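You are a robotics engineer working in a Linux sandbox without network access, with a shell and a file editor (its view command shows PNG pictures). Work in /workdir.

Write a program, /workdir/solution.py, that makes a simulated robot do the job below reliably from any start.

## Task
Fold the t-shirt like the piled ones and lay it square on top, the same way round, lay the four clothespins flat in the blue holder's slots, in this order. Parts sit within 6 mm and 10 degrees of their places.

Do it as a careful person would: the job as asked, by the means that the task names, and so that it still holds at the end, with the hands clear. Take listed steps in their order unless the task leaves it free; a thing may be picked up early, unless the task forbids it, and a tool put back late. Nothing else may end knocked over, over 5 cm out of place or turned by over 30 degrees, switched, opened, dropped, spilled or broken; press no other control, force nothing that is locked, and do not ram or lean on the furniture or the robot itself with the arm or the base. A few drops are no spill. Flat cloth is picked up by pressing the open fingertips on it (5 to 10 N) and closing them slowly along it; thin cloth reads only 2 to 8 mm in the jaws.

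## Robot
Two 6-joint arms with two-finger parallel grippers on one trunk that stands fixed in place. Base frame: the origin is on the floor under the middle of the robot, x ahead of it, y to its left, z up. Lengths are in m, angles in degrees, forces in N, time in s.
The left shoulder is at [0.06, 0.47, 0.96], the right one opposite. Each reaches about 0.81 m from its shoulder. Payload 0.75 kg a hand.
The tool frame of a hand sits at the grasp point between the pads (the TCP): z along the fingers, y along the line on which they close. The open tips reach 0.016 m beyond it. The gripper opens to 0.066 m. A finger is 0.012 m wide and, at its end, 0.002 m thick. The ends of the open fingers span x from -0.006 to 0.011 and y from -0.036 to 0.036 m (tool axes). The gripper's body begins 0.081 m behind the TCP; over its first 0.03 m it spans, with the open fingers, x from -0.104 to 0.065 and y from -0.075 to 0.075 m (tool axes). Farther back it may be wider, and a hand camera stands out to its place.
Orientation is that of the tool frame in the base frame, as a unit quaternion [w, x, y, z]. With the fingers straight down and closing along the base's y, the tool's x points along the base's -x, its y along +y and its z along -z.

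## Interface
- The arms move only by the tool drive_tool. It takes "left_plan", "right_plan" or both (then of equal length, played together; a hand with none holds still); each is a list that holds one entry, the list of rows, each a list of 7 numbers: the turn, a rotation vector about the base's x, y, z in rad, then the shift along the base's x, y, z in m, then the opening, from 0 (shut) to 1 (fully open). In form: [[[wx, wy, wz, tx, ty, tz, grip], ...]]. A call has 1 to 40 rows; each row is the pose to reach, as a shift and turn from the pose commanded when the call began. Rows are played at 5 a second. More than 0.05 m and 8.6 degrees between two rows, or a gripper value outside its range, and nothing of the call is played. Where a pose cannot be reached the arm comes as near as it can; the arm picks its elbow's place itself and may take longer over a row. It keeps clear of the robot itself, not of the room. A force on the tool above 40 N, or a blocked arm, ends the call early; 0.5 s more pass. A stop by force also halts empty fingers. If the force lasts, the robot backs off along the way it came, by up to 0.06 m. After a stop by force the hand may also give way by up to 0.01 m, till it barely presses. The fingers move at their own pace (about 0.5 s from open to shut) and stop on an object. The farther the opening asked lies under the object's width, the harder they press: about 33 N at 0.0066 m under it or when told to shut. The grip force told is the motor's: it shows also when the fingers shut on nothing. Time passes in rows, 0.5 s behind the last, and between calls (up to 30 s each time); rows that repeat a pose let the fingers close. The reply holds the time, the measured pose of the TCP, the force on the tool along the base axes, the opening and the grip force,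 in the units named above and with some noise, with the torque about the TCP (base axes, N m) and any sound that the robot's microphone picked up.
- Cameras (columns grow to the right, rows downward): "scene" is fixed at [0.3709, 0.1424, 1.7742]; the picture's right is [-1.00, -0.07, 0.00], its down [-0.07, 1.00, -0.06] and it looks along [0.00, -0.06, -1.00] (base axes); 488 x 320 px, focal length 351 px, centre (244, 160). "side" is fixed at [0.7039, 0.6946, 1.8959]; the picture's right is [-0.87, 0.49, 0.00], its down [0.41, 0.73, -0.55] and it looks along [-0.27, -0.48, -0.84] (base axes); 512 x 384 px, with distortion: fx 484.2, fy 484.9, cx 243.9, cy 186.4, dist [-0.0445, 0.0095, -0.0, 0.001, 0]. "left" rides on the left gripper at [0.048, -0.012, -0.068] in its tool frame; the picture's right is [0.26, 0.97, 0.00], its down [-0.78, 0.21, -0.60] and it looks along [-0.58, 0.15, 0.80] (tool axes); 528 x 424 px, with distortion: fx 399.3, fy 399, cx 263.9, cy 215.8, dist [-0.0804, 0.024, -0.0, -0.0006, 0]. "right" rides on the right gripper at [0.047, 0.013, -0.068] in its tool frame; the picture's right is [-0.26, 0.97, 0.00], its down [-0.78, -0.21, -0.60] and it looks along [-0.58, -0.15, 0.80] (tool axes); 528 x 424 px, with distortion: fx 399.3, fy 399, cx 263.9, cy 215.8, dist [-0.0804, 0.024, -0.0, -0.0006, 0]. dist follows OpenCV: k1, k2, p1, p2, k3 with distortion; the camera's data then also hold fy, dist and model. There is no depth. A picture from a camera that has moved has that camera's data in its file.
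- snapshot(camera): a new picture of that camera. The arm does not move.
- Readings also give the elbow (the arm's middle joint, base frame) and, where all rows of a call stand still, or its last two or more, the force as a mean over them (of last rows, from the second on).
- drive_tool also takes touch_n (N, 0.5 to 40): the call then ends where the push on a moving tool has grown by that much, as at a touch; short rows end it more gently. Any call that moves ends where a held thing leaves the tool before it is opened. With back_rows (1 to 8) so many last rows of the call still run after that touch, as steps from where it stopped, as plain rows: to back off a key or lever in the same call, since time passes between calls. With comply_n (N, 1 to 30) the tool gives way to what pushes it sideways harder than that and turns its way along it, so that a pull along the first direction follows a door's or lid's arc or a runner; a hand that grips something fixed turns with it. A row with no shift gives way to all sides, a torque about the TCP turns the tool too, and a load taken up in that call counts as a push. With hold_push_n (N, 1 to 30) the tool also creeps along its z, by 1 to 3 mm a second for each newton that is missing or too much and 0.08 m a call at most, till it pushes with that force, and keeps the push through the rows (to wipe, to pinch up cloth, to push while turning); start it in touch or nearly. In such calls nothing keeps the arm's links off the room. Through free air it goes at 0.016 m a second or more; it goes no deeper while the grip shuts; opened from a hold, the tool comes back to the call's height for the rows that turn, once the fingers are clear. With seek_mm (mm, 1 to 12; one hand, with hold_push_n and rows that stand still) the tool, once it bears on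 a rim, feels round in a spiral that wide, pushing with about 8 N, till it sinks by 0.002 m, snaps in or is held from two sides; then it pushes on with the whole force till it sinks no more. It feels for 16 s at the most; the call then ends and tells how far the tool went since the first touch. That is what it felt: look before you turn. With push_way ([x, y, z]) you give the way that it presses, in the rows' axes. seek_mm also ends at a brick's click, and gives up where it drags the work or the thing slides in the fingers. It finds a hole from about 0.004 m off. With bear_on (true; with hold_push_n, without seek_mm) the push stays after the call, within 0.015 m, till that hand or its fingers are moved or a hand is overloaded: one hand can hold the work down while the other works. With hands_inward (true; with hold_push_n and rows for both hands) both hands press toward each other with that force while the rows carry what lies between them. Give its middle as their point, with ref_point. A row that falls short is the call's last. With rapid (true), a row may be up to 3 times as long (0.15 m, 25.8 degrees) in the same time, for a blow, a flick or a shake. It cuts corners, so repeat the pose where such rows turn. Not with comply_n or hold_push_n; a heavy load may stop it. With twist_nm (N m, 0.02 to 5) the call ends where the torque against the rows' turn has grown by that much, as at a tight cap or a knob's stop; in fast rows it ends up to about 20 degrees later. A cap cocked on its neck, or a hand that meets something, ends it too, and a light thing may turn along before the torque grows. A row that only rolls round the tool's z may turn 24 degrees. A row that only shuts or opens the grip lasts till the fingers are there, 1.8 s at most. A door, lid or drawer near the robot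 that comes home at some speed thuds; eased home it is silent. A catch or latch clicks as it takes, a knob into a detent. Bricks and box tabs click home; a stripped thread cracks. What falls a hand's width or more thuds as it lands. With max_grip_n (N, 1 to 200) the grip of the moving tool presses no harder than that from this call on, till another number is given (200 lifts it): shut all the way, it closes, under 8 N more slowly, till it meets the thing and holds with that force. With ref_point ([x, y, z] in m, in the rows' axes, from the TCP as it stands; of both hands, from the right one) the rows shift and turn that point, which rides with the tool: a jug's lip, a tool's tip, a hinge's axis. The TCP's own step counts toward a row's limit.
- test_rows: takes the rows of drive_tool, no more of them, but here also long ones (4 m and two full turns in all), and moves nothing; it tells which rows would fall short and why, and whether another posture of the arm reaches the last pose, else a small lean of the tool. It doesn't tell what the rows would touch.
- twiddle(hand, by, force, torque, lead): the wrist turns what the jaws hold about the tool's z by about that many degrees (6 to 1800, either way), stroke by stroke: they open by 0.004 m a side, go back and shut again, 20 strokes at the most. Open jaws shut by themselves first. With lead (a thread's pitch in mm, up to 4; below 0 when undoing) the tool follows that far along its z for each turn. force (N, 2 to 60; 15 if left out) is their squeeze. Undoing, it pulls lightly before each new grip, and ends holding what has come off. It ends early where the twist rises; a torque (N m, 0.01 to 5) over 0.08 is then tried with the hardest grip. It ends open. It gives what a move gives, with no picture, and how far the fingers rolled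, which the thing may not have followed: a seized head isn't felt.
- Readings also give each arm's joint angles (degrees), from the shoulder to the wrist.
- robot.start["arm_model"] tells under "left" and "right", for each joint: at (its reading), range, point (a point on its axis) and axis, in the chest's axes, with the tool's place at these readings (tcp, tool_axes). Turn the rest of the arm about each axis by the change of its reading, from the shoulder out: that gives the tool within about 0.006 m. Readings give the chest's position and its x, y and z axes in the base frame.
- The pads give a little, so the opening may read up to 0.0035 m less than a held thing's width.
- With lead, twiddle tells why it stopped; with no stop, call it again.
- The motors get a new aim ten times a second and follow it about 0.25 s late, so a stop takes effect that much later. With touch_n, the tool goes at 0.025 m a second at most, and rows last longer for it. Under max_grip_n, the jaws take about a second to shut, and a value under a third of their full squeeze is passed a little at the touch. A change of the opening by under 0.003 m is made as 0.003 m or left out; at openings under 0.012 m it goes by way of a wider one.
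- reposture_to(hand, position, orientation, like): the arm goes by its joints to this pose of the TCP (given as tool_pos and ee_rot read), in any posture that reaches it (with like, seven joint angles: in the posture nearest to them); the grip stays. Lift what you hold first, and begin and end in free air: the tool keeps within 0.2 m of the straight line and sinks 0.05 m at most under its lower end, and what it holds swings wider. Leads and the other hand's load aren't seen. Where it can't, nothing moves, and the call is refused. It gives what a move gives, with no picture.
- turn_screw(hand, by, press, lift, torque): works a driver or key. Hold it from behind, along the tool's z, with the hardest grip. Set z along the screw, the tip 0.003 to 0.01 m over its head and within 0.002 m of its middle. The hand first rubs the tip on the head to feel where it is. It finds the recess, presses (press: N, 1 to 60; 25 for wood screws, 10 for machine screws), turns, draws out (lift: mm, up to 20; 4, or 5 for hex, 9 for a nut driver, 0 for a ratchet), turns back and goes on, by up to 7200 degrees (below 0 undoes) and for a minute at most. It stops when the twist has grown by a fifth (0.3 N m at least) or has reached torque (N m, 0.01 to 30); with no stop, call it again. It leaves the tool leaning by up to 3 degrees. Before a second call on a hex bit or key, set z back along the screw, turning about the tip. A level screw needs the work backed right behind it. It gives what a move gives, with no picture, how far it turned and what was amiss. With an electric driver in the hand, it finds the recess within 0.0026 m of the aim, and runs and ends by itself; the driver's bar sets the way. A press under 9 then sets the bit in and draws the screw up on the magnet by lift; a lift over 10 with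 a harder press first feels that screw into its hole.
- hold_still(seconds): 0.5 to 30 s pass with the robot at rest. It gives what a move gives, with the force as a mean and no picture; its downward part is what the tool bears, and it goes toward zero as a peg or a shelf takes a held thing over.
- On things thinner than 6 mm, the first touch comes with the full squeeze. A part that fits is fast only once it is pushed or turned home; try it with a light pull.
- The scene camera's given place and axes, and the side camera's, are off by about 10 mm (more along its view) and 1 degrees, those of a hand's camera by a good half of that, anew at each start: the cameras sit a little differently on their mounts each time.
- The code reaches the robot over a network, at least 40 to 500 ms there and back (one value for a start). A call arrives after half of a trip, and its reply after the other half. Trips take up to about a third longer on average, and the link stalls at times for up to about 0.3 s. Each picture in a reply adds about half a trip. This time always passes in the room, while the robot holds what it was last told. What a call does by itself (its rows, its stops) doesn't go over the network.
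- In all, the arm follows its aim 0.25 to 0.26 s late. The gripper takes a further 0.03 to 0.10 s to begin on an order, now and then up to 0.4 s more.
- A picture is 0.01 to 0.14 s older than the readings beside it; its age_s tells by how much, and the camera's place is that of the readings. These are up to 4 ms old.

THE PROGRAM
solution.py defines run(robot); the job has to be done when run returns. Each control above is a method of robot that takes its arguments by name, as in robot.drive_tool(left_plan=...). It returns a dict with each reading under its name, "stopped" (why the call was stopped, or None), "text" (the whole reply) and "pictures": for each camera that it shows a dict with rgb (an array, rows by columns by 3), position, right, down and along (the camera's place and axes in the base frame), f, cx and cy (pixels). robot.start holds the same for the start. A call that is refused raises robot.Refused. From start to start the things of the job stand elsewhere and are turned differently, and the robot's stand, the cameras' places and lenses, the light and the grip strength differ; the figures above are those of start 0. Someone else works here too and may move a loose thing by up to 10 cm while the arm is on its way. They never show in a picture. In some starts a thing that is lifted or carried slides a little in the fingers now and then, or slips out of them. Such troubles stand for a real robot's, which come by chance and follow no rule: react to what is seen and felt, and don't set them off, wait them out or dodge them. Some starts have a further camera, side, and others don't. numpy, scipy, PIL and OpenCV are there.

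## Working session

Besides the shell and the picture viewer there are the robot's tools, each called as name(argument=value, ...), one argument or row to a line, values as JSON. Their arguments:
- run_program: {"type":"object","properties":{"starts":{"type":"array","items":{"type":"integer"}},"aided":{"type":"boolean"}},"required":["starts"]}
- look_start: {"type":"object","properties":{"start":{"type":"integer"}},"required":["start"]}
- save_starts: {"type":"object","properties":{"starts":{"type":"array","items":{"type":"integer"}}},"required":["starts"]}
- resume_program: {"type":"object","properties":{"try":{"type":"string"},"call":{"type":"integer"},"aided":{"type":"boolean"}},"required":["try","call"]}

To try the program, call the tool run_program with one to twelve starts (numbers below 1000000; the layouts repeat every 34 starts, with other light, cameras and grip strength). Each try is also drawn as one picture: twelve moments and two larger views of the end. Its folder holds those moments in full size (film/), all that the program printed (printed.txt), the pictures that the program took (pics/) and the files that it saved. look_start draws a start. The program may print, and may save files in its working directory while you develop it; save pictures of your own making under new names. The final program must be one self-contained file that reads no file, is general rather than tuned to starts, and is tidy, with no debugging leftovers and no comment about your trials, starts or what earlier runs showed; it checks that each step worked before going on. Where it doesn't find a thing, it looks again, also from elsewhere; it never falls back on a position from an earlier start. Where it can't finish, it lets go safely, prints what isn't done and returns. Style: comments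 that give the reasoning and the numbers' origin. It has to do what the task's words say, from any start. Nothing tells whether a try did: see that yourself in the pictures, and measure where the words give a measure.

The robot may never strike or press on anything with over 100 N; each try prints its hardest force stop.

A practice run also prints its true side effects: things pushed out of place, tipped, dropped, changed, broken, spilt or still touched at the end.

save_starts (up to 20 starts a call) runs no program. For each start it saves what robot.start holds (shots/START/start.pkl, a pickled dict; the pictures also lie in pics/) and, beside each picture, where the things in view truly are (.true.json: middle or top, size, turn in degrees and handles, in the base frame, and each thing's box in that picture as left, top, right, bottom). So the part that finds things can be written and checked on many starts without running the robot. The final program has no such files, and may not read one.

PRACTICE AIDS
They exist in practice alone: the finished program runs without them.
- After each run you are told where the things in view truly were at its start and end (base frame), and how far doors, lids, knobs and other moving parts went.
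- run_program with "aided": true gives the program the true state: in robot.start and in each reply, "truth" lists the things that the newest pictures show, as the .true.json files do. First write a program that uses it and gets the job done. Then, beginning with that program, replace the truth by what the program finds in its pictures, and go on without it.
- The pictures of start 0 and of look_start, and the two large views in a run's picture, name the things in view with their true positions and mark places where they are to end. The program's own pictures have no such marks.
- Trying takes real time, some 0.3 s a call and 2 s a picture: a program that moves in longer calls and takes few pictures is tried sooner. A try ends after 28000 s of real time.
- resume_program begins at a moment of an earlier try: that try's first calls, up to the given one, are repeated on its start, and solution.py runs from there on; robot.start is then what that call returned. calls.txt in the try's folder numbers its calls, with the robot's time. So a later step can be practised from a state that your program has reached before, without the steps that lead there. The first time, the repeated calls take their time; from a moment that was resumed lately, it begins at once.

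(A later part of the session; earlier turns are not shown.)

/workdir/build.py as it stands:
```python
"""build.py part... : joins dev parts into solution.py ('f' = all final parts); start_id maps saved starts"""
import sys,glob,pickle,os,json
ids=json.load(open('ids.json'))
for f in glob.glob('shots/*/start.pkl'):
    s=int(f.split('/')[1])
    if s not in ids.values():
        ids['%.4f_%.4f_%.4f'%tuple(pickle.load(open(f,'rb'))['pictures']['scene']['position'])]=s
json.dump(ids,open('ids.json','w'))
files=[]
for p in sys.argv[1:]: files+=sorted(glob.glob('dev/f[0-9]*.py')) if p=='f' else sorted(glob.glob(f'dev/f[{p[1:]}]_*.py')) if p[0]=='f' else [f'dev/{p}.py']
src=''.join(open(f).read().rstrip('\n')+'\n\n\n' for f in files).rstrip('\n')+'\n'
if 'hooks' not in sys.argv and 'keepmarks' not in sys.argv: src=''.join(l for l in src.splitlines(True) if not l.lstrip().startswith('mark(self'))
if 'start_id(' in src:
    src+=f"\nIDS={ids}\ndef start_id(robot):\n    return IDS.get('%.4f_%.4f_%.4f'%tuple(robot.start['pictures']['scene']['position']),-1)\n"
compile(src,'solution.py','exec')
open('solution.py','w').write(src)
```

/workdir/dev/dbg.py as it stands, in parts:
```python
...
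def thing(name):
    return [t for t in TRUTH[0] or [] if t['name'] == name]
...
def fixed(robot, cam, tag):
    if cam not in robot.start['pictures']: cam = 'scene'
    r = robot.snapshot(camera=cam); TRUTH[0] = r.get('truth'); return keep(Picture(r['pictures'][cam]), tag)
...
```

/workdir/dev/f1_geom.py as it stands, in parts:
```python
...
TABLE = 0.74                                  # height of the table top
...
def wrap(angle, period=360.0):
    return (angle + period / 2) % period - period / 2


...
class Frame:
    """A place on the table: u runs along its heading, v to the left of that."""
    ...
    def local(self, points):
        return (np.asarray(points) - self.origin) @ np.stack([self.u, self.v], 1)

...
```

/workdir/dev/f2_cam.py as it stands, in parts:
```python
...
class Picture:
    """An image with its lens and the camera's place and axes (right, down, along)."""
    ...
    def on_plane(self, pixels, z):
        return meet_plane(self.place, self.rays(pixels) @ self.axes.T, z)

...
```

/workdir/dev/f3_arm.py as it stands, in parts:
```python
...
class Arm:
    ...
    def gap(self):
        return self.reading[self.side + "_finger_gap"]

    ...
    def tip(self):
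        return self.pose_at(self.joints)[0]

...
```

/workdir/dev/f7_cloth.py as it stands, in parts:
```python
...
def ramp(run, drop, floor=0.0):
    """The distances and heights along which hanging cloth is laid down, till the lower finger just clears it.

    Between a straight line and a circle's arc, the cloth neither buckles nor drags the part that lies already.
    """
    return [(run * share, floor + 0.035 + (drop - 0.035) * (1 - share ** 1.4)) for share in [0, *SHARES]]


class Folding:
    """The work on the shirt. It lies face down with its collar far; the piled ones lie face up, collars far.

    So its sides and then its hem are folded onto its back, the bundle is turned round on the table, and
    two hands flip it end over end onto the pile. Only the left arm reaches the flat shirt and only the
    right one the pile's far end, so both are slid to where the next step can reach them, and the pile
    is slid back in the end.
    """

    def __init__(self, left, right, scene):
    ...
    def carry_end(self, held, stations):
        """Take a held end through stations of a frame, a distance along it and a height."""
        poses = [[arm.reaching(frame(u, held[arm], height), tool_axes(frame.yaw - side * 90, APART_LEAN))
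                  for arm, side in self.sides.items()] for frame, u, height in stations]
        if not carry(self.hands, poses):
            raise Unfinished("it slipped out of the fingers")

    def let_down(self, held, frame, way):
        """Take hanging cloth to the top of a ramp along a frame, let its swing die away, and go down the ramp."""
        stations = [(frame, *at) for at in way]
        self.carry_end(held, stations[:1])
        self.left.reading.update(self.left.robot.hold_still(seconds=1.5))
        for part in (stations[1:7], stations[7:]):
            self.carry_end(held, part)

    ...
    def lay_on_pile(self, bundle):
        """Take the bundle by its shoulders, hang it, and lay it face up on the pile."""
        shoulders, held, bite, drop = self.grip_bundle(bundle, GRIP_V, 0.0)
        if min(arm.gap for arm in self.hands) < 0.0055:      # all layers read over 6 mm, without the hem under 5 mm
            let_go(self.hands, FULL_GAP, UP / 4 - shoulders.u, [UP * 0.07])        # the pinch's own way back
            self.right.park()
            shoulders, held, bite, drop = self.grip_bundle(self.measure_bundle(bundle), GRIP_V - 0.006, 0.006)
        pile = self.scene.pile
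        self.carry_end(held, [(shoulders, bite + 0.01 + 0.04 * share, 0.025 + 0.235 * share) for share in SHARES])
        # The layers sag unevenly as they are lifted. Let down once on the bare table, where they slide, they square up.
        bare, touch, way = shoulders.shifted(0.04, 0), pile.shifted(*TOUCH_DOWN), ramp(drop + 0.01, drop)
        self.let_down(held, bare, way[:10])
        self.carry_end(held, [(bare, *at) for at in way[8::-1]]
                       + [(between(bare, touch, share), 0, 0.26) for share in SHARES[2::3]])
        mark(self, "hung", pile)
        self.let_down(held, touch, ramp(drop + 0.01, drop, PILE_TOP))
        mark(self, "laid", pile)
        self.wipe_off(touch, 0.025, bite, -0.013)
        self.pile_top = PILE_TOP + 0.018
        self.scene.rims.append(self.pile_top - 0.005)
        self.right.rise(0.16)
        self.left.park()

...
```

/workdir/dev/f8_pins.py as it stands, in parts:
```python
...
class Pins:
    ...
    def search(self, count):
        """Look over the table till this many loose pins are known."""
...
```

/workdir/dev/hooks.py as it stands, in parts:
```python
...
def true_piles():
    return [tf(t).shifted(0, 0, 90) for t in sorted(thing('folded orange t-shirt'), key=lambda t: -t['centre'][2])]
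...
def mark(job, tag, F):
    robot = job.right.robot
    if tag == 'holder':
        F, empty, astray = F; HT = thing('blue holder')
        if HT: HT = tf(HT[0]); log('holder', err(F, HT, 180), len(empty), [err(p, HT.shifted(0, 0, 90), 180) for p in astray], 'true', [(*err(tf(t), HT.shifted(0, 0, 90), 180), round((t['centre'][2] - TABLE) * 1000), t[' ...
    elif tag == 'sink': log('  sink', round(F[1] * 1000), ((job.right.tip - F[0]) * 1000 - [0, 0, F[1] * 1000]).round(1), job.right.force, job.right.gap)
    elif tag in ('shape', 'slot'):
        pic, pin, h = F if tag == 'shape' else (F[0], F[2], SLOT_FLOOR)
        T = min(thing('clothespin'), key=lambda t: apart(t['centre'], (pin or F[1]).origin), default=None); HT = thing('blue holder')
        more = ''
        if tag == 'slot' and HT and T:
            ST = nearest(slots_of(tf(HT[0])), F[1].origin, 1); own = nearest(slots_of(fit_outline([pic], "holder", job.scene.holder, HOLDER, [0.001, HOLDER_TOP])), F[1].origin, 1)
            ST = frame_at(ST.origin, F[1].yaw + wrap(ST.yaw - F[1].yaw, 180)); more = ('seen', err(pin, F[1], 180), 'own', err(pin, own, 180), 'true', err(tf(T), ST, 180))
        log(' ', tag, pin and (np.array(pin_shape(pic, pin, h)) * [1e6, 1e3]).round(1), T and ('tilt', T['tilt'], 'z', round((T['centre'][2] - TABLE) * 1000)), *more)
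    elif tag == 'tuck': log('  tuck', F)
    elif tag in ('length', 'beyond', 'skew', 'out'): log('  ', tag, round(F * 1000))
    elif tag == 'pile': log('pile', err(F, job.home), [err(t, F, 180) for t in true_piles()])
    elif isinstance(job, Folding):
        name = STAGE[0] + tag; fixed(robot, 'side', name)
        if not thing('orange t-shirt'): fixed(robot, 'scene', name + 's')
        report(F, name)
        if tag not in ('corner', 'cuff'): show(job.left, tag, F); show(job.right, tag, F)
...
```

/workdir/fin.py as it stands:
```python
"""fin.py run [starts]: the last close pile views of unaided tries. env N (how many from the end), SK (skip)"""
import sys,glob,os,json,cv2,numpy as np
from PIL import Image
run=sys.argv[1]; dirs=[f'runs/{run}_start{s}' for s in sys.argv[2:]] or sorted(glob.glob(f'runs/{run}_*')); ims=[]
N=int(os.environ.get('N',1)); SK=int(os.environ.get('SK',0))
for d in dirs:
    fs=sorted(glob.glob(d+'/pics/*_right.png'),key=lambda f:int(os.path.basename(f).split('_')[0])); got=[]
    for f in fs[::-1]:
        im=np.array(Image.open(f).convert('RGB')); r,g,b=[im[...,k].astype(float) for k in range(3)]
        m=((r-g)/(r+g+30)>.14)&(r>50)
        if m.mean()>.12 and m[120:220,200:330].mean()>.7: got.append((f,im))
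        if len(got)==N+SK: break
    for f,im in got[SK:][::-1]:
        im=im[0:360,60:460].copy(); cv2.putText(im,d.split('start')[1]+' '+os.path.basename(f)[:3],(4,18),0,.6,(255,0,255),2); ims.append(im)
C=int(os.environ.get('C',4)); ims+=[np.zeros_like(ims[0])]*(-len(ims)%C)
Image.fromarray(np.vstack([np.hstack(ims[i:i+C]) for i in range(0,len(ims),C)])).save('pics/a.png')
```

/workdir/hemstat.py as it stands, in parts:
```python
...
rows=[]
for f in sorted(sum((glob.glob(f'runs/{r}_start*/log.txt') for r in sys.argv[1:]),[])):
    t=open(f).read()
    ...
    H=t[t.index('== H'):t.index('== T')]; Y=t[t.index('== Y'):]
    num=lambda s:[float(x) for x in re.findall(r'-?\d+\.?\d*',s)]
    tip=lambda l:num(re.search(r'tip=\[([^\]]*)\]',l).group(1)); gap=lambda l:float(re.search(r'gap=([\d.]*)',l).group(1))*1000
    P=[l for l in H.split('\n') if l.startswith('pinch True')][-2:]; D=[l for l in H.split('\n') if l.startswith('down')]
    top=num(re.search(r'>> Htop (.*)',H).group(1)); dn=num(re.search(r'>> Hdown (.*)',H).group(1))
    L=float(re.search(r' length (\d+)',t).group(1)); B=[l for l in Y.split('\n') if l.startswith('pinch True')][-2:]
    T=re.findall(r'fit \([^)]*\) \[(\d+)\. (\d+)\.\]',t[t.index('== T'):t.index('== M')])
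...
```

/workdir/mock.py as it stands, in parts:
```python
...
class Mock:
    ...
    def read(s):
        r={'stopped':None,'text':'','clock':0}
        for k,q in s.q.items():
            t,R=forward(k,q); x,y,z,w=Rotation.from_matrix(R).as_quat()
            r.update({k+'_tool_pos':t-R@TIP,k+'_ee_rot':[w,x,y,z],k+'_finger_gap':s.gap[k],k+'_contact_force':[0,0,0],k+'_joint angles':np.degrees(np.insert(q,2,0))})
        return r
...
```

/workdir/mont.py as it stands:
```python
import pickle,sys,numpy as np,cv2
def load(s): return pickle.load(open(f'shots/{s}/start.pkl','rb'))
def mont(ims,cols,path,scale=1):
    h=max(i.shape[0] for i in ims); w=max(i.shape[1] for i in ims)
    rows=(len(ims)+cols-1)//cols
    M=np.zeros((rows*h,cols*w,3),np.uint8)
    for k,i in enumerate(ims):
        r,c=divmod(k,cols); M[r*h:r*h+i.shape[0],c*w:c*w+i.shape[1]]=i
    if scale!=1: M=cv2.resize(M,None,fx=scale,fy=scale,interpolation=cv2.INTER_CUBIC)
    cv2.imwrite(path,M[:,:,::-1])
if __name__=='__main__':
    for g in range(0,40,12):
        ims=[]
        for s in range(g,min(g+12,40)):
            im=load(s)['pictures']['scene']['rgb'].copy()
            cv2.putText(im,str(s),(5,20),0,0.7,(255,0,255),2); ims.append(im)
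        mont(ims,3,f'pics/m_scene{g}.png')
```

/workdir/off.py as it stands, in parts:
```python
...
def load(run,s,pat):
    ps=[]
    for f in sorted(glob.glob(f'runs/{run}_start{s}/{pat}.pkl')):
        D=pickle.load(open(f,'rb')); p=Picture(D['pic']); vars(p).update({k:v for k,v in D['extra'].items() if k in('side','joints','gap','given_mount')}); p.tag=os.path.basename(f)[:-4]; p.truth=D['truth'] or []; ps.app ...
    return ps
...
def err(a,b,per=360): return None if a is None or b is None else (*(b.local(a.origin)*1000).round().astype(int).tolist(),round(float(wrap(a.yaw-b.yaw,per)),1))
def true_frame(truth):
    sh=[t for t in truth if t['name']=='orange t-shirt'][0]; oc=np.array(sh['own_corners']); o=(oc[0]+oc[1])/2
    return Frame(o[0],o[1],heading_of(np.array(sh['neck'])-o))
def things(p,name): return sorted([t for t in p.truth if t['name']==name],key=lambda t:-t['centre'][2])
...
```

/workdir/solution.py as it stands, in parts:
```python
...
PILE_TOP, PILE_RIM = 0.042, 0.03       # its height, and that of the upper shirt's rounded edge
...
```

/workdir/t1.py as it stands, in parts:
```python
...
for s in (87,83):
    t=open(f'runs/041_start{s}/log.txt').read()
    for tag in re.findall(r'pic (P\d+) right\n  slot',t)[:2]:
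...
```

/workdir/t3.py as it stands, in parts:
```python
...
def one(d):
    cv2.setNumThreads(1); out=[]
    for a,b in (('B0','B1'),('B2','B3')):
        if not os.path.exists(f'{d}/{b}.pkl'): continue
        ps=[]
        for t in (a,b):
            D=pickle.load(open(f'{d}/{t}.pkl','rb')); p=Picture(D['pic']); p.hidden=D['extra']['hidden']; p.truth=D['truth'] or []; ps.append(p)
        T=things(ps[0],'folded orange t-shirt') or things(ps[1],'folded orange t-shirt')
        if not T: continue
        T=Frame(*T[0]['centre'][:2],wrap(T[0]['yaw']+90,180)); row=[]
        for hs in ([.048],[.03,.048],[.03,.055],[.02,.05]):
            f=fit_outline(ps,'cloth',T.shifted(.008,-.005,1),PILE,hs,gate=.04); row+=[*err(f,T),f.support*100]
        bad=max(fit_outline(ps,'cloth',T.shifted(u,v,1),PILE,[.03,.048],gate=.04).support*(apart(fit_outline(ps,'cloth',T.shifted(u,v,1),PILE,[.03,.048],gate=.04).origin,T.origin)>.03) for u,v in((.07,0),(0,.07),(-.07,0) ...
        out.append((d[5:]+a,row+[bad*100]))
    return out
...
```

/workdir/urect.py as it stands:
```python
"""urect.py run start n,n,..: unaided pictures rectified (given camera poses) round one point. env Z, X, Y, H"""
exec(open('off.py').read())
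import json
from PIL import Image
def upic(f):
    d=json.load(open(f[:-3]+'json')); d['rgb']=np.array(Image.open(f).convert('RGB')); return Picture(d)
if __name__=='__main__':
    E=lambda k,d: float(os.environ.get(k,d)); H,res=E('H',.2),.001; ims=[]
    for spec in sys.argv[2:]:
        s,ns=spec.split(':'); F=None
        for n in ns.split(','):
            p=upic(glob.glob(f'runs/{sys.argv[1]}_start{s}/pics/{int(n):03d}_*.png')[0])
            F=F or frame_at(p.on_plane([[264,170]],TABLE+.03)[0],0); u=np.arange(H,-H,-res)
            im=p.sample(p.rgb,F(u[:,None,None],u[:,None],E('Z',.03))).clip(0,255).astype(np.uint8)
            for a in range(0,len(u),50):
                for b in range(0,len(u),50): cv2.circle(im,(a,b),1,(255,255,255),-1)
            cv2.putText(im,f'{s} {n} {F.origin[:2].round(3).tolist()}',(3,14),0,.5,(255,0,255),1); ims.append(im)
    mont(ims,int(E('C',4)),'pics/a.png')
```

View /workdir/pics/a.png

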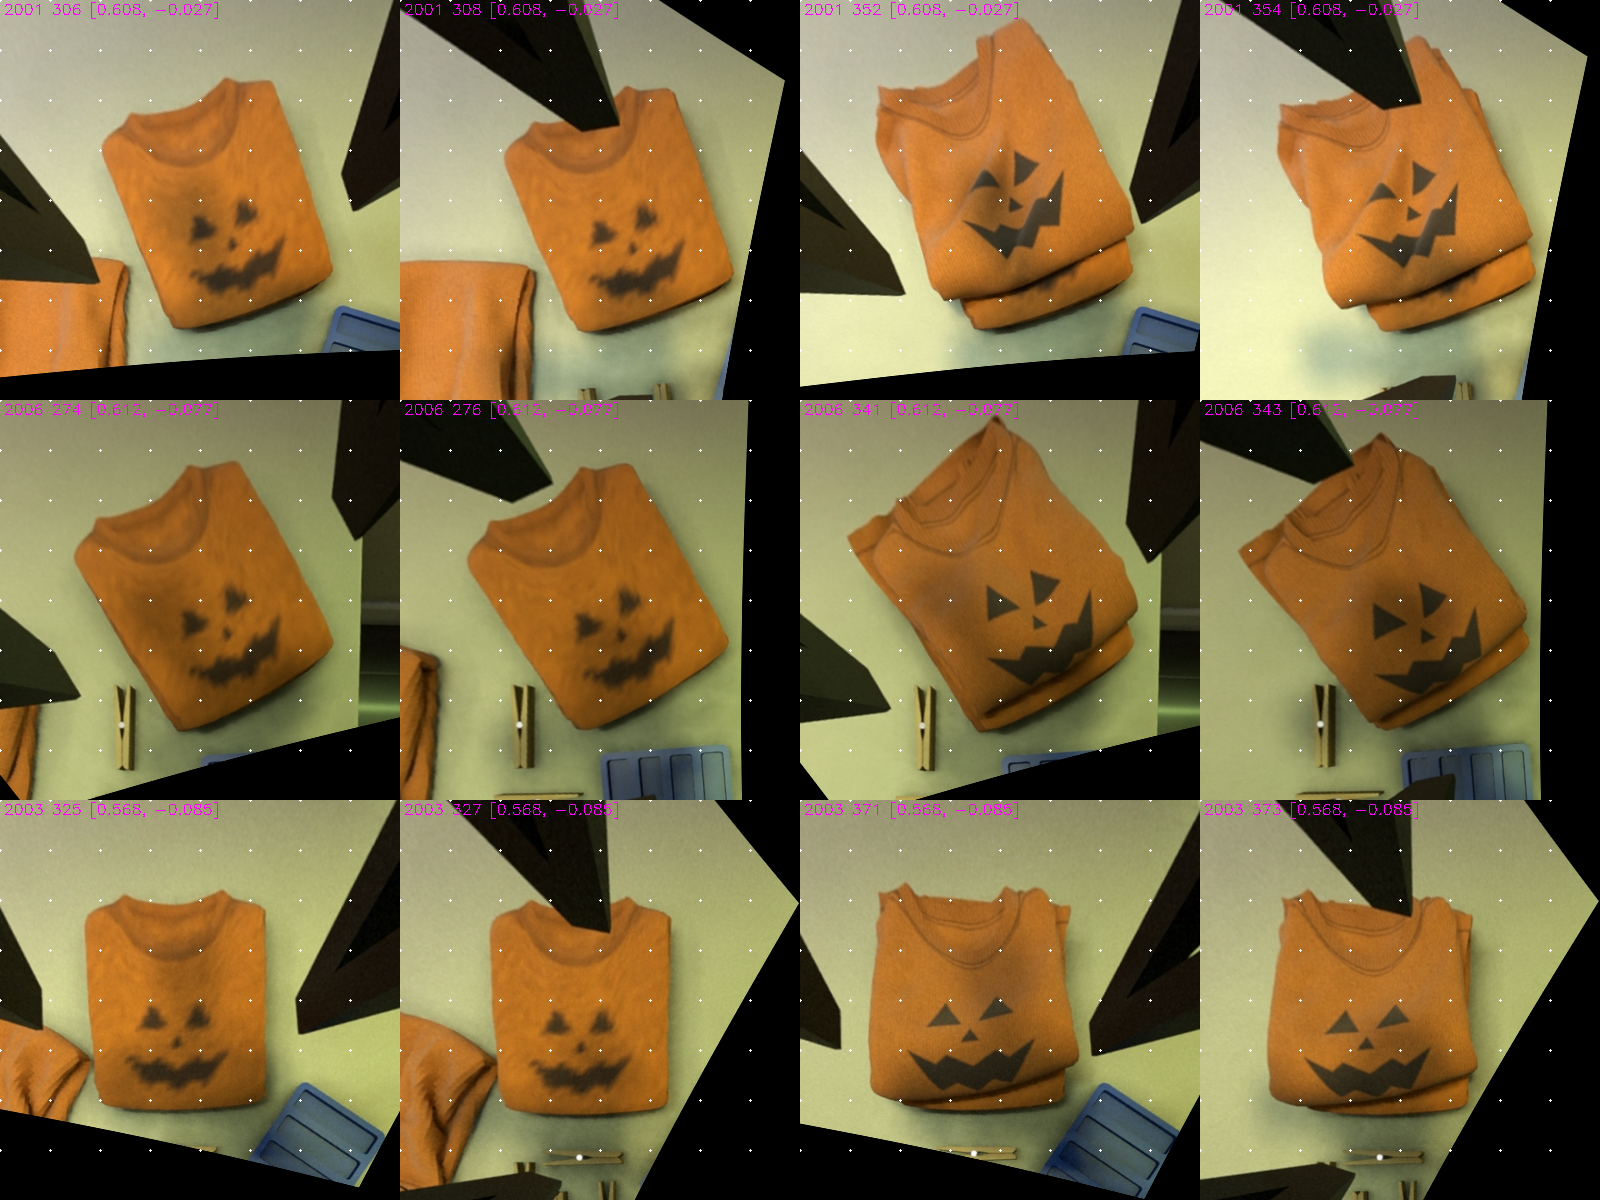

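```bash
cd /workdir; cat > laystat.py <<'E'
exec(open('off.py').read())
import re
rows=[]
num=lambda s:[float(x) for x in re.findall(r'-?\d+\.?\d*',s)]
for d in sorted(sum((glob.glob(f'runs/{r}_start*') for r in sys.argv[1:]),[])):
    try:
        t=open(d+'/log.txt').read(); Y=t[t.index('== Y'):]
        f=d+'/Yhungs.pkl' if os.path.exists(d+'/Yhungs.pkl') else d+'/Yhung.pkl'
        sh=[x for x in pickle.load(open(f,'rb'))['truth'] if x['name']=='orange t-shirt'][0]
        D=pickle.load(open(d+'/E0.pkl','rb')); p=Picture(D['pic']); p.truth=D['truth']
        s2=things(p,'orange t-shirt')[0]; pl=things(p,'folded orange t-shirt')[0]
    except Exception as e: print(d,repr(e)[:60]); continue
    if not rows: print(sh)
    F=Frame(*pl['centre'][:2],wrap(pl['yaw']+90)); c=np.array([F.local(np.array(q)) for q in s2['corners']])*1000
    near=c[np.argsort(c[:,0])[:2]]; near=near[np.argsort(-near[:,1])]
    rim=F.local(p.on_plane(p.rim('cloth'),TABLE+0.052))*1000; rim=rim[(abs(rim)<170).all(1)]
    if abs(near[:,1].mean())>25 or abs(near[:,0].mean()+110)>32: continue
    L=float(re.findall(r' length (\d+)',t)[-1]); tip=lambda l:num(re.search(r'tip=\[([^\]]*)\]',l).group(1))
    H=[tip(l) for l in Y.split('\n') if l.startswith('hung')]; La=[tip(l) for l in Y.split('\n') if l.startswith('laid')]
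    B=[l for l in Y.split('\n') if l.startswith('pinch True')][-2:]; gap=lambda l:float(re.search(r'gap=([\d.]*)',l).group(1))*1000
    bel=num(re.search(r'believed (\([^)]*\))',Y).group(1))
    deeper=np.clip(3*(L-225),0,18) if d[5:8]=='042' else 0
    rows.append((d[5:].replace('_start',' '),sh,[near[:,0].mean(),near[0,0]-near[1,0],rim[:,0].max(),L,deeper,np.mean(H,0)[2],np.mean(H,0)[0],tip(B[0])[0],tip(B[1])[0],gap(B[0]),gap(B[1]),bel[0],F.yaw,(sh['centre'][2]-TABLE)*1000,(sh['top_z']-TABLE)*1000,Frame.local(F,np.array(sh['centre']))[0]*1000,min(q[2] for q in sh['corners'])*1000-740]))
names='near skew far L deeper tipz tipu biteL biteR gapL gapR belU yaw cz top cu low'.split()
R=np.array([r[2] for r in rows]); print(' '*8,' '.join('%6s'%n for n in names))
for r in rows: print('%8s'%r[0],' '.join('%6.0f'%x for x in r[2]))
print('mean    ',' '.join('%6.1f'%x for x in R.mean(0))); print('sd      ',' '.join('%6.1f'%x for x in R.std(0)))
for k in range(3): print('cor %4s'%names[k],' '.join('%6.2f'%x for x in np.corrcoef(R.T)[k]))
pickle.dump((names,R),open('laystat.pkl','wb'))
E
python3 laystat.py 036 038 041 042 2>&1 | cut -c1-700
```

```text
runs/036_start0 ValueError('substring not found')
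runs/036_start12 ValueError('substring not found')
runs/036_start14 ValueError('substring not found')
runs/036_start17 ValueError('substring not found')
runs/036_start2 ValueError('substring not found')
runs/036_start25 ValueError('substring not found')
runs/036_start3 ValueError('substring not found')
runs/036_start33 ValueError('substring not found')
runs/036_start7 ValueError('substring not found')
runs/036_start8 ValueError('substring not found')
{'name': 'orange t-shirt', 'centre': [0.414, -0.036, 0.923], 'corners': [[0.399, 0.059, 0.853], [0.407, -0.136, 1.005], [0.454, -0.125, 0.848], [0.441, 0.053, 0.896]], 'top_z': 1.031, 'own_corners': [[0.407, 0.051, 1.018], [0.409, -0.086, 1.013], [0.406, 0.016, 0.931], [0.419, -0.091, 0.939]], 'lies_open': 0.08, 'neck': [0.399, -0.04, 0.997]}
           near   skew    far      L deeper   tipz   tipu  biteL  biteR   gapL   gapR   belU    yaw     cz    top     cu    low
  038 70    -94     -1    116    224      0    259   -164     68     61     11      8      0     -1    183    291   -156    108
  038 71   -107     -4    106    219      0    260   -162     68     63      7      8      3     17    186    287   -154    115
  038 74    -98      2    114    227      0    259   -162     67     58      9      8     -1     11    186    289   -153    123
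  038 76   -117     -1     92    224      0    260   -162     71     59      7      9      2     10    178    281   -155     98
  038 77   -115     21    106    225      0    261   -161     68     64      7      9     -1      1    181    291   -158     94
  038 80    -93      5    120    218      0    258   -161     70     60      8      8      0     11    187    287   -148    121
  038 82   -115     14    105    216      0    258   -162     67     60      7      9     -2     -5    183    289   -156    119
  038 84   -105     -4    111    220      0    258   -161     71     60      8      8     -1     11    181    288   -156     99
  038 85   -108     -2    106    226      0    260   -161     66     58      8      8      0     21    177    284   -155    108
  038 86   -100     13    100    227      0    260   -162     69     58      8      9     -9    -29    179    284   -166    104
  038 87   -117     10    112    230      0    260   -165     69     64      9      4     -1     21    176    290   -163     95
  041 45   -111    -32    101    219      0    259   -168     67     62      8      8      0     -7    188    294   -165    114
  041 58   -107    -20     95    224      0    260   -164     68     59      8      8     -3      4    185    287   -160    114
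  041 60    -98      1    118    226      0    259   -170     68     61      8      8      2     26    184    288   -163    112
  041 63   -105    -11    111    221      0    256   -165     67     60      7      8      1     14    177    288   -153    111
  041 65   -111      7    109    224      0    259   -167     70     59      7      9     -3      1    182    293   -164    112
  041 67   -117    -11     99    218      0    260   -167     67     60      7      7      1    -13    182    290   -158    107
  041 68   -108      6    112    214      0    260   -168     66     63      6      7      1     31    188    293   -156    118
  041 75   -110    -28    102    215      0    258   -166     70     60      8      9      0      5    182    289   -160    116
  041 83   -102      9    108    223      0    260   -164     68     59      7      7     -0     -8    185    284   -151    121
  041 87   -107    -20    112    211      0    256   -167     67     58      5      8      1     25    180    284   -161    107
  041 90   -116     11    102    218      0    257   -166     66     57      8      8     -1      3    179    288   -161    103
  042 12   -111      4    113    220      0    257   -167     70     61      8      8      1     13    178    285   -159     97
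  042 14    -99     -3    108    233     18    261   -167     78     76      8      9      0     -5    193    287   -158    124
  042 17   -107     -8    103    221      0    258   -167     67     62      8      8      2     20    180    287   -162    147
  042 19   -106    -15     98    222      0    261   -168     68     64      8      7      0     23    185    298   -163    108
   042 2   -107    -15     98    222      0    261   -166     70     64      8      8     -2     -2    186    289   -158    113
  042 20    -91     -6    123    235     18    260   -166     67     62      9      8      1     -1    197    287   -156    157
   042 3   -123    -10     91    217      0    260   -169     68     64      6      8      0     17    181    296   -165    106
  042 30   -106     -3    105    229     12    260   -167     73     65      7      8     -1    -13    185    287   -159    103
  042 43   -103      1    106    224      0    259   -166     67     58      7      8      0      2    182    287   -160     96
   042 7   -127     -5     93    231     18    260   -165     79     70      9      8     -2      6    184    286   -158    105
   042 8   -108    -11    107    231     18    259   -166     66     60      6      9     -0     10    193    286   -155    158
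  042 87    -93      8     99    221      0    256   -167     70     62      5      8      1     25    165    274   -153    103
mean     -107.1   -2.9  106.0  222.8    2.5  259.1 -165.2   68.7   61.6    7.6    7.9   -0.2    7.2  182.9  287.9 -158.2  112.8
sd          8.3   11.7    7.8    5.5    6.0    1.3    2.5    3.0    3.6    1.1    0.9    2.0   13.2    5.6    4.2    4.2   15.2
cor near   1.00   0.07   0.62   0.22   0.06  -0.14   0.09  -0.12  -0.11   0.11   0.15   0.04  -0.02   0.21  -0.29   0.36   0.36
cor skew   0.07   1.00   0.26   0.20  -0.10   0.10   0.39   0.02  -0.05  -0.01  -0.07  -0.28  -0.08  -0.27  -0.22   0.20  -0.24
cor  far   0.62   0.26   1.00   0.14   0.09  -0.26   0.10  -0.19  -0.13   0.21  -0.07   0.21   0.17   0.31   0.01   0.32   0.31
```

```bash
cd /workdir; python3 - <<'E'
import glob,os
for d in sorted(glob.glob('runs/044_*')):
    C=[l.split() for l in open(d+'/calls.txt') if l[0].isdigit()]
    pics=[f for f in sorted(glob.glob(d+'/pics/*.png')) if not os.path.basename(f).startswith('000')]
    sn=[i for i,c in enumerate(C) if c[3]=='snapshot']; assert len(sn)==len(pics),(len(sn),len(pics))
    k=max(i for i,f in enumerate(pics) if 'left' in f)
    a,b=sn[k],sn[k+1]
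    print(d[-4:],C[a][0],' '.join(('H' if C[i][3]=='hold_still' else '')+'%.1f'%(float(C[i][1])-float(C[i-1][1])) for i in range(a+1,b+1)),C[b][0])
E
head -3 runs/044_start2001/calls.txt
```

```text
2000 248 6.0 1.0 5.0 1.0 1.1 0.8 0.9 3.0 3.7 0.8 1.5 H2.1 1.9 0.9 1.2 5.3 1.1 1.0 H2.2 2.0 1.9 1.4 2.4 0.8 1.0 4.8 3.5 1.2 0.8 2.2 1.4 3.0 0.1 281
2001 269 6.3 1.2 5.1 1.2 1.2 1.1 1.1 3.1 3.9 1.1 1.6 H2.4 2.1 1.0 1.7 5.6 1.0 1.2 H2.4 2.1 2.4 1.6 3.0 1.0 5.0 3.7 1.2 1.0 2.0 1.4 2.9 0.4 301
2002 213 5.6 1.0 5.1 1.0 1.0 0.8 0.7 2.4 3.6 1.0 1.5 H2.1 1.8 0.7 1.3 5.1 0.7 1.0 H2.1 1.8 1.9 1.3 2.6 0.8 0.8 4.8 2.5 1.0 0.9 2.2 1.2 2.8 0.0 246
2003 288 5.9 1.0 5.5 1.0 1.0 0.8 0.9 2.4 3.8 0.8 1.5 0.8 H2.1 1.9 1.4 5.3 0.9 1.1 H2.2 1.8 2.1 1.3 2.7 0.8 4.8 2.8 1.0 0.8 2.0 1.2 2.7 0.1 320
2004 273 6.2 1.2 5.0 1.2 1.3 1.0 1.0 2.7 3.8 1.0 2.0 H2.3 2.0 1.5 5.5 1.0 1.2 H2.3 2.1 2.1 1.6 2.8 1.1 5.0 2.8 1.3 1.0 2.5 1.6 2.8 0.4 304
2005 202 6.1 1.2 5.3 1.1 1.2 1.0 1.0 3.1 3.7 1.0 1.5 1.0 1.0 H2.2 2.0 1.5 5.3 0.9 1.1 H2.3 2.1 2.3 1.4 2.8 0.9 1.0 4.9 2.6 1.1 0.9 2.6 1.3 3.0 0.2 236
2006 257 5.7 1.1 5.1 1.0 1.1 0.9 0.8 2.8 3.9 0.9 1.7 0.9 H2.1 1.9 1.2 6.4 1.0 1.4 H2.1 1.9 2.0 1.4 2.8 0.9 0.8 4.9 4.8 1.1 0.9 1.9 1.3 2.7 0.2 290
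2007 250 6.3 1.2 5.3 1.2 1.5 1.1 1.1 2.8 3.8 1.0 1.7 H2.3 2.1 1.1 1.1 1.4 1.1 5.6 1.1 1.3 H2.4 2.1 2.3 1.6 2.9 1.1 5.0 3.6 1.2 1.1 2.5 1.4 2.8 0.4 284
2008 267 6.4 1.4 5.3 1.3 1.3 1.2 1.1 2.7 4.0 1.2 1.7 1.2 H2.4 2.5 1.6 5.6 1.1 1.4 H2.4 2.2 2.1 1.7 2.7 1.2 1.2 5.2 3.0 1.3 1.1 2.3 1.6 2.9 0.5 300
2009 217 6.0 1.1 5.1 1.1 1.1 0.8 0.9 2.5 3.7 0.9 1.5 H2.2 2.0 0.8 1.5 6.0 0.9 1.1 H2.2 1.9 1.9 1.4 2.4 0.9 4.9 4.4 1.0 0.9 2.3 1.2 2.7 0.1 249
2010 271 6.0 1.1 5.4 1.1 1.2 0.9 1.1 2.5 3.8 1.1 1.6 H2.2 2.0 1.4 6.1 0.9 1.0 1.1 H2.3 2.0 2.0 1.4 2.8 0.9 5.0 3.3 1.1 0.9 2.4 1.4 2.6 0.3 303
2011 255 6.7 1.6 5.4 1.4 1.4 1.3 1.2 3.4 4.0 1.2 1.8 1.3 H2.6 2.4 1.6 6.0 1.1 1.4 H2.7 2.3 2.4 1.8 2.8 1.3 5.2 3.9 1.5 1.2 2.8 1.6 3.0 0.5 287
1 3.9 s drive_tool
2 6.8 s drive_tool
3 7.1 s snapshot
```

```bash
cd /workdir; python3 - <<'E'
import pickle,numpy as np
np.set_printoptions(precision=2,suppress=True)
n,R=pickle.load(open('laystat.pkl','rb')); D=dict(zip(n,R.T))
R=R[:-1]; D=dict(zip(n,R.T))
drop=D['L']-40-D['deeper']; D['clear']=D['cz']-D['tipz']+drop; D['hang']=D['tipz']-D['cz']; D['off']=D['cu']-D['tipu']; D['mid']=(D['near']+D['far'])/2
for y in('near','far','mid'):
  for xs in(['clear'],['hang','L','deeper'],['clear','cu'],['clear','cu','belU'],['clear','cu','top','belU']):
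    X=np.c_[np.ones(len(R)),*[D[k]-D[k].mean() for k in xs]]; b=np.linalg.lstsq(X,D[y],rcond=None)[0]; print(y,xs,b,'res',(D[y]-X@b).std().round(1),'of',D[y].std().round(1))
print(D['clear'].mean(),D['clear'].std(),D['hang'].std())
E
grep -n "ramp\|TOUCH" dev/f7_cloth.py; ls dev old
```

```text
near ['clear'] [-107.48    1.25] res 5.9 of 8.1
near ['hang', 'L', 'deeper'] [-107.48   -1.66    0.98   -1.27] res 5.5 of 8.1
near ['clear', 'cu'] [-107.48    1.19    0.43] res 5.6 of 8.1
near ['clear', 'cu', 'belU'] [-107.48    1.19    0.43    0.03] res 5.6 of 8.1
near ['clear', 'cu', 'top', 'belU'] [-107.48    1.23    0.29   -0.34    0.14] res 5.5 of 8.1
far ['clear'] [106.16   0.77] res 7.0 of 7.8
far ['hang', 'L', 'deeper'] [106.16  -1.12   0.53  -0.75] res 6.8 of 7.8
far ['clear', 'cu'] [106.16   0.69   0.57] res 6.6 of 7.8
far ['clear', 'cu', 'belU'] [106.16   0.73   0.46   0.72] res 6.5 of 7.8
far ['clear', 'cu', 'top', 'belU'] [106.16   0.75   0.41  -0.11   0.76] res 6.4 of 7.8
mid ['clear'] [-0.66  1.01] res 5.8 of 7.3
mid ['hang', 'L', 'deeper'] [-0.66 -1.39  0.76 -1.01] res 5.5 of 7.3
mid ['clear', 'cu'] [-0.66  0.94  0.5 ] res 5.4 of 7.3
mid ['clear', 'cu', 'belU'] [-0.66  0.96  0.44  0.38] res 5.4 of 7.3
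mid ['clear', 'cu', 'top', 'belU'] [-0.66  0.99  0.35 -0.23  0.45] res 5.3 of 7.3
104.57727272727277 4.469714432426083 4.520326503562126
147:TOUCH_DOWN = (-0.167, -0.011, 3.5)
151:def ramp(run, drop, floor=0.0):
318:        """Take hanging cloth to the top of a ramp along a frame, let its swing die away, and go down the ramp."""
339:        way = ramp(NAPE_AHEAD - HEM_SHORT, HEM_LIFT)
428:        bare, touch, way = shoulders.shifted(0.04, 0), pile.shifted(*TOUCH_DOWN), ramp(drop + 0.01, drop)
433:        self.let_down(held, touch, ramp(drop + 0.01, drop, PILE_TOP))
dev:
base.py
cam.py
dbg.py
e1.py
e2.py
e3.py
e4.py
e5.py
f1_geom.py
f2_cam.py
f3_arm.py
f4_calib.py
f5_find.py
f6_survey.py
f7_cloth.py
f8_pins.py
f9_run.py
hooks.py
kin.py
res.py
vars.py
x1.py
x2.py
x3.py
x4.py
x5.py
x6.py
x7.py
x8.py
xc.py
xd.py
xe.py
y1.py
y2.py
y3.py
y4.py
y5.py
y6.py
y7.py
y8.py
y9.py
z1.py
z2.py
z3.py

old:
dev018
dev022
dev024
dev025
dev027
dev028
dev031
dev034
dev035
dev038
dev038b
dev041
dev043
final044.py
fit_mount_old.py
```

```bash
cd /workdir
python3 - <<'E'
def sub(p,a,b):
    s=open(p).read(); assert s.count(a)==1,(p,a); open(p,'w').write(s.replace(a,b))
sub('dev/f7_cloth.py','''        self.let_down(held, touch, ramp(drop + 0.01, drop, PILE_TOP))
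''','''        mark(self, "trials", (held, touch, drop))
        self.let_down(held, touch, steepened(ramp(drop + 0.02, drop, PILE_TOP)))
''')
sub('dev/f7_cloth.py','''class Folding:
''','''def steepened(way, till=0.065, share=0.3):
    return [(max(u, till + (u - till) * share), height) for u, height in way]


class Folding:
''')
sub('dev/f7_cloth.py',"TOUCH_DOWN = (-0.167, -0.011, 3.5)","TOUCH_DOWN = (-0.178, -0.011, 3.5)")
sub('dev/f7_cloth.py','''        self.pile_top = PILE_TOP + 0.018
''','''        mark(self, "wiped", pile)
        self.pile_top = PILE_TOP + 0.018
''')
sub('dev/hooks.py',"""    elif tag == 'tuck':""","""    elif tag == 'trials': trials(job, *F)
    elif tag == 'wiped': fixed(robot, 'right', 'Ywiped'); near_far(F, 'wiped')
    elif tag == 'tuck':""")
E
cat > dev/y6.py <<'E'
PINS = False
VARIANTS = {}
def near_far(F, tag):
    sh = thing('orange t-shirt')
    if not sh: return log('TRIAL', tag, None)
    c = np.array([F.local(np.array(q)) for q in sh[0]['corners']]) * 1000
    near = c[np.argsort(c[:, 0])[:2]]; near = near[np.argsort(-near[:, 1])]
    log('TRIAL', tag, *near.ravel().round().astype(int), *(F.local(np.array(sh[0]['centre'])) * 1000).round().astype(int), round((sh[0]['centre'][2] - TABLE) * 1000), [err(t, F, 180) for t in true_piles()[:1]])
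def trials(job, held, touch, drop):
    P, robot = job.scene.pile, job.right.robot
    ways = {'V0': lambda e: [(u + 0.011, h) for u, h in ramp(drop + 0.01, drop, PILE_TOP + e)],
            'V1': lambda e: steepened(ramp(drop + 0.02, drop, PILE_TOP + e)),
            'V2': lambda e: [(u - 0.014, h) for u, h in steepened(ramp(drop + 0.035, drop, PILE_TOP + e), 0.085, 0.2)]}
    plan = [('V0', 0), ('V1', 0.014), ('V2', 0), ('V1', -0.012), ('V0', 0.014), ('V2', 0.014), ('V1', 0), ('V2', -0.012)]
    k = int(robot.start['pictures']['scene']['position'][0] * 1e4) % len(plan)
    for name, e in plan[k:] + plan[:k]:
        way = ways[name](e); job.carry_end(held, [(touch, way[0][0], 0.25)])
        job.let_down(held, touch, way[:10])
        fixed(robot, 'right', f'Y{name}_{round(e * 1000)}'); near_far(P, f'{name} {round(e * 1000)}')
        job.carry_end(held, [(touch, *at) for at in way[8::-1]] + [(touch, way[0][0], 0.25)])
    job.carry_end(held, [(touch, ways['V1'](0)[0][0], 0.25)])
E
python3 build.py f dbg hooks y6; grep -n "def fixed" -A3 solution.py; cat m.py | head -5
```

```text
1728:def fixed(robot, cam, tag):
1729-    if cam not in robot.start['pictures']: cam = 'scene'
1730-    r = robot.snapshot(camera=cam); TRUTH[0] = r.get('truth'); return keep(Picture(r['pictures'][cam]), tag)
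1731-def show(arm, tag, S=None):
#!/usr/bin/env python3
"""m.py out cols scale files..."""
import sys,cv2,numpy as np,os
out,cols,scale=sys.argv[1],int(sys.argv[2]),float(sys.argv[3])
ims=[]
```

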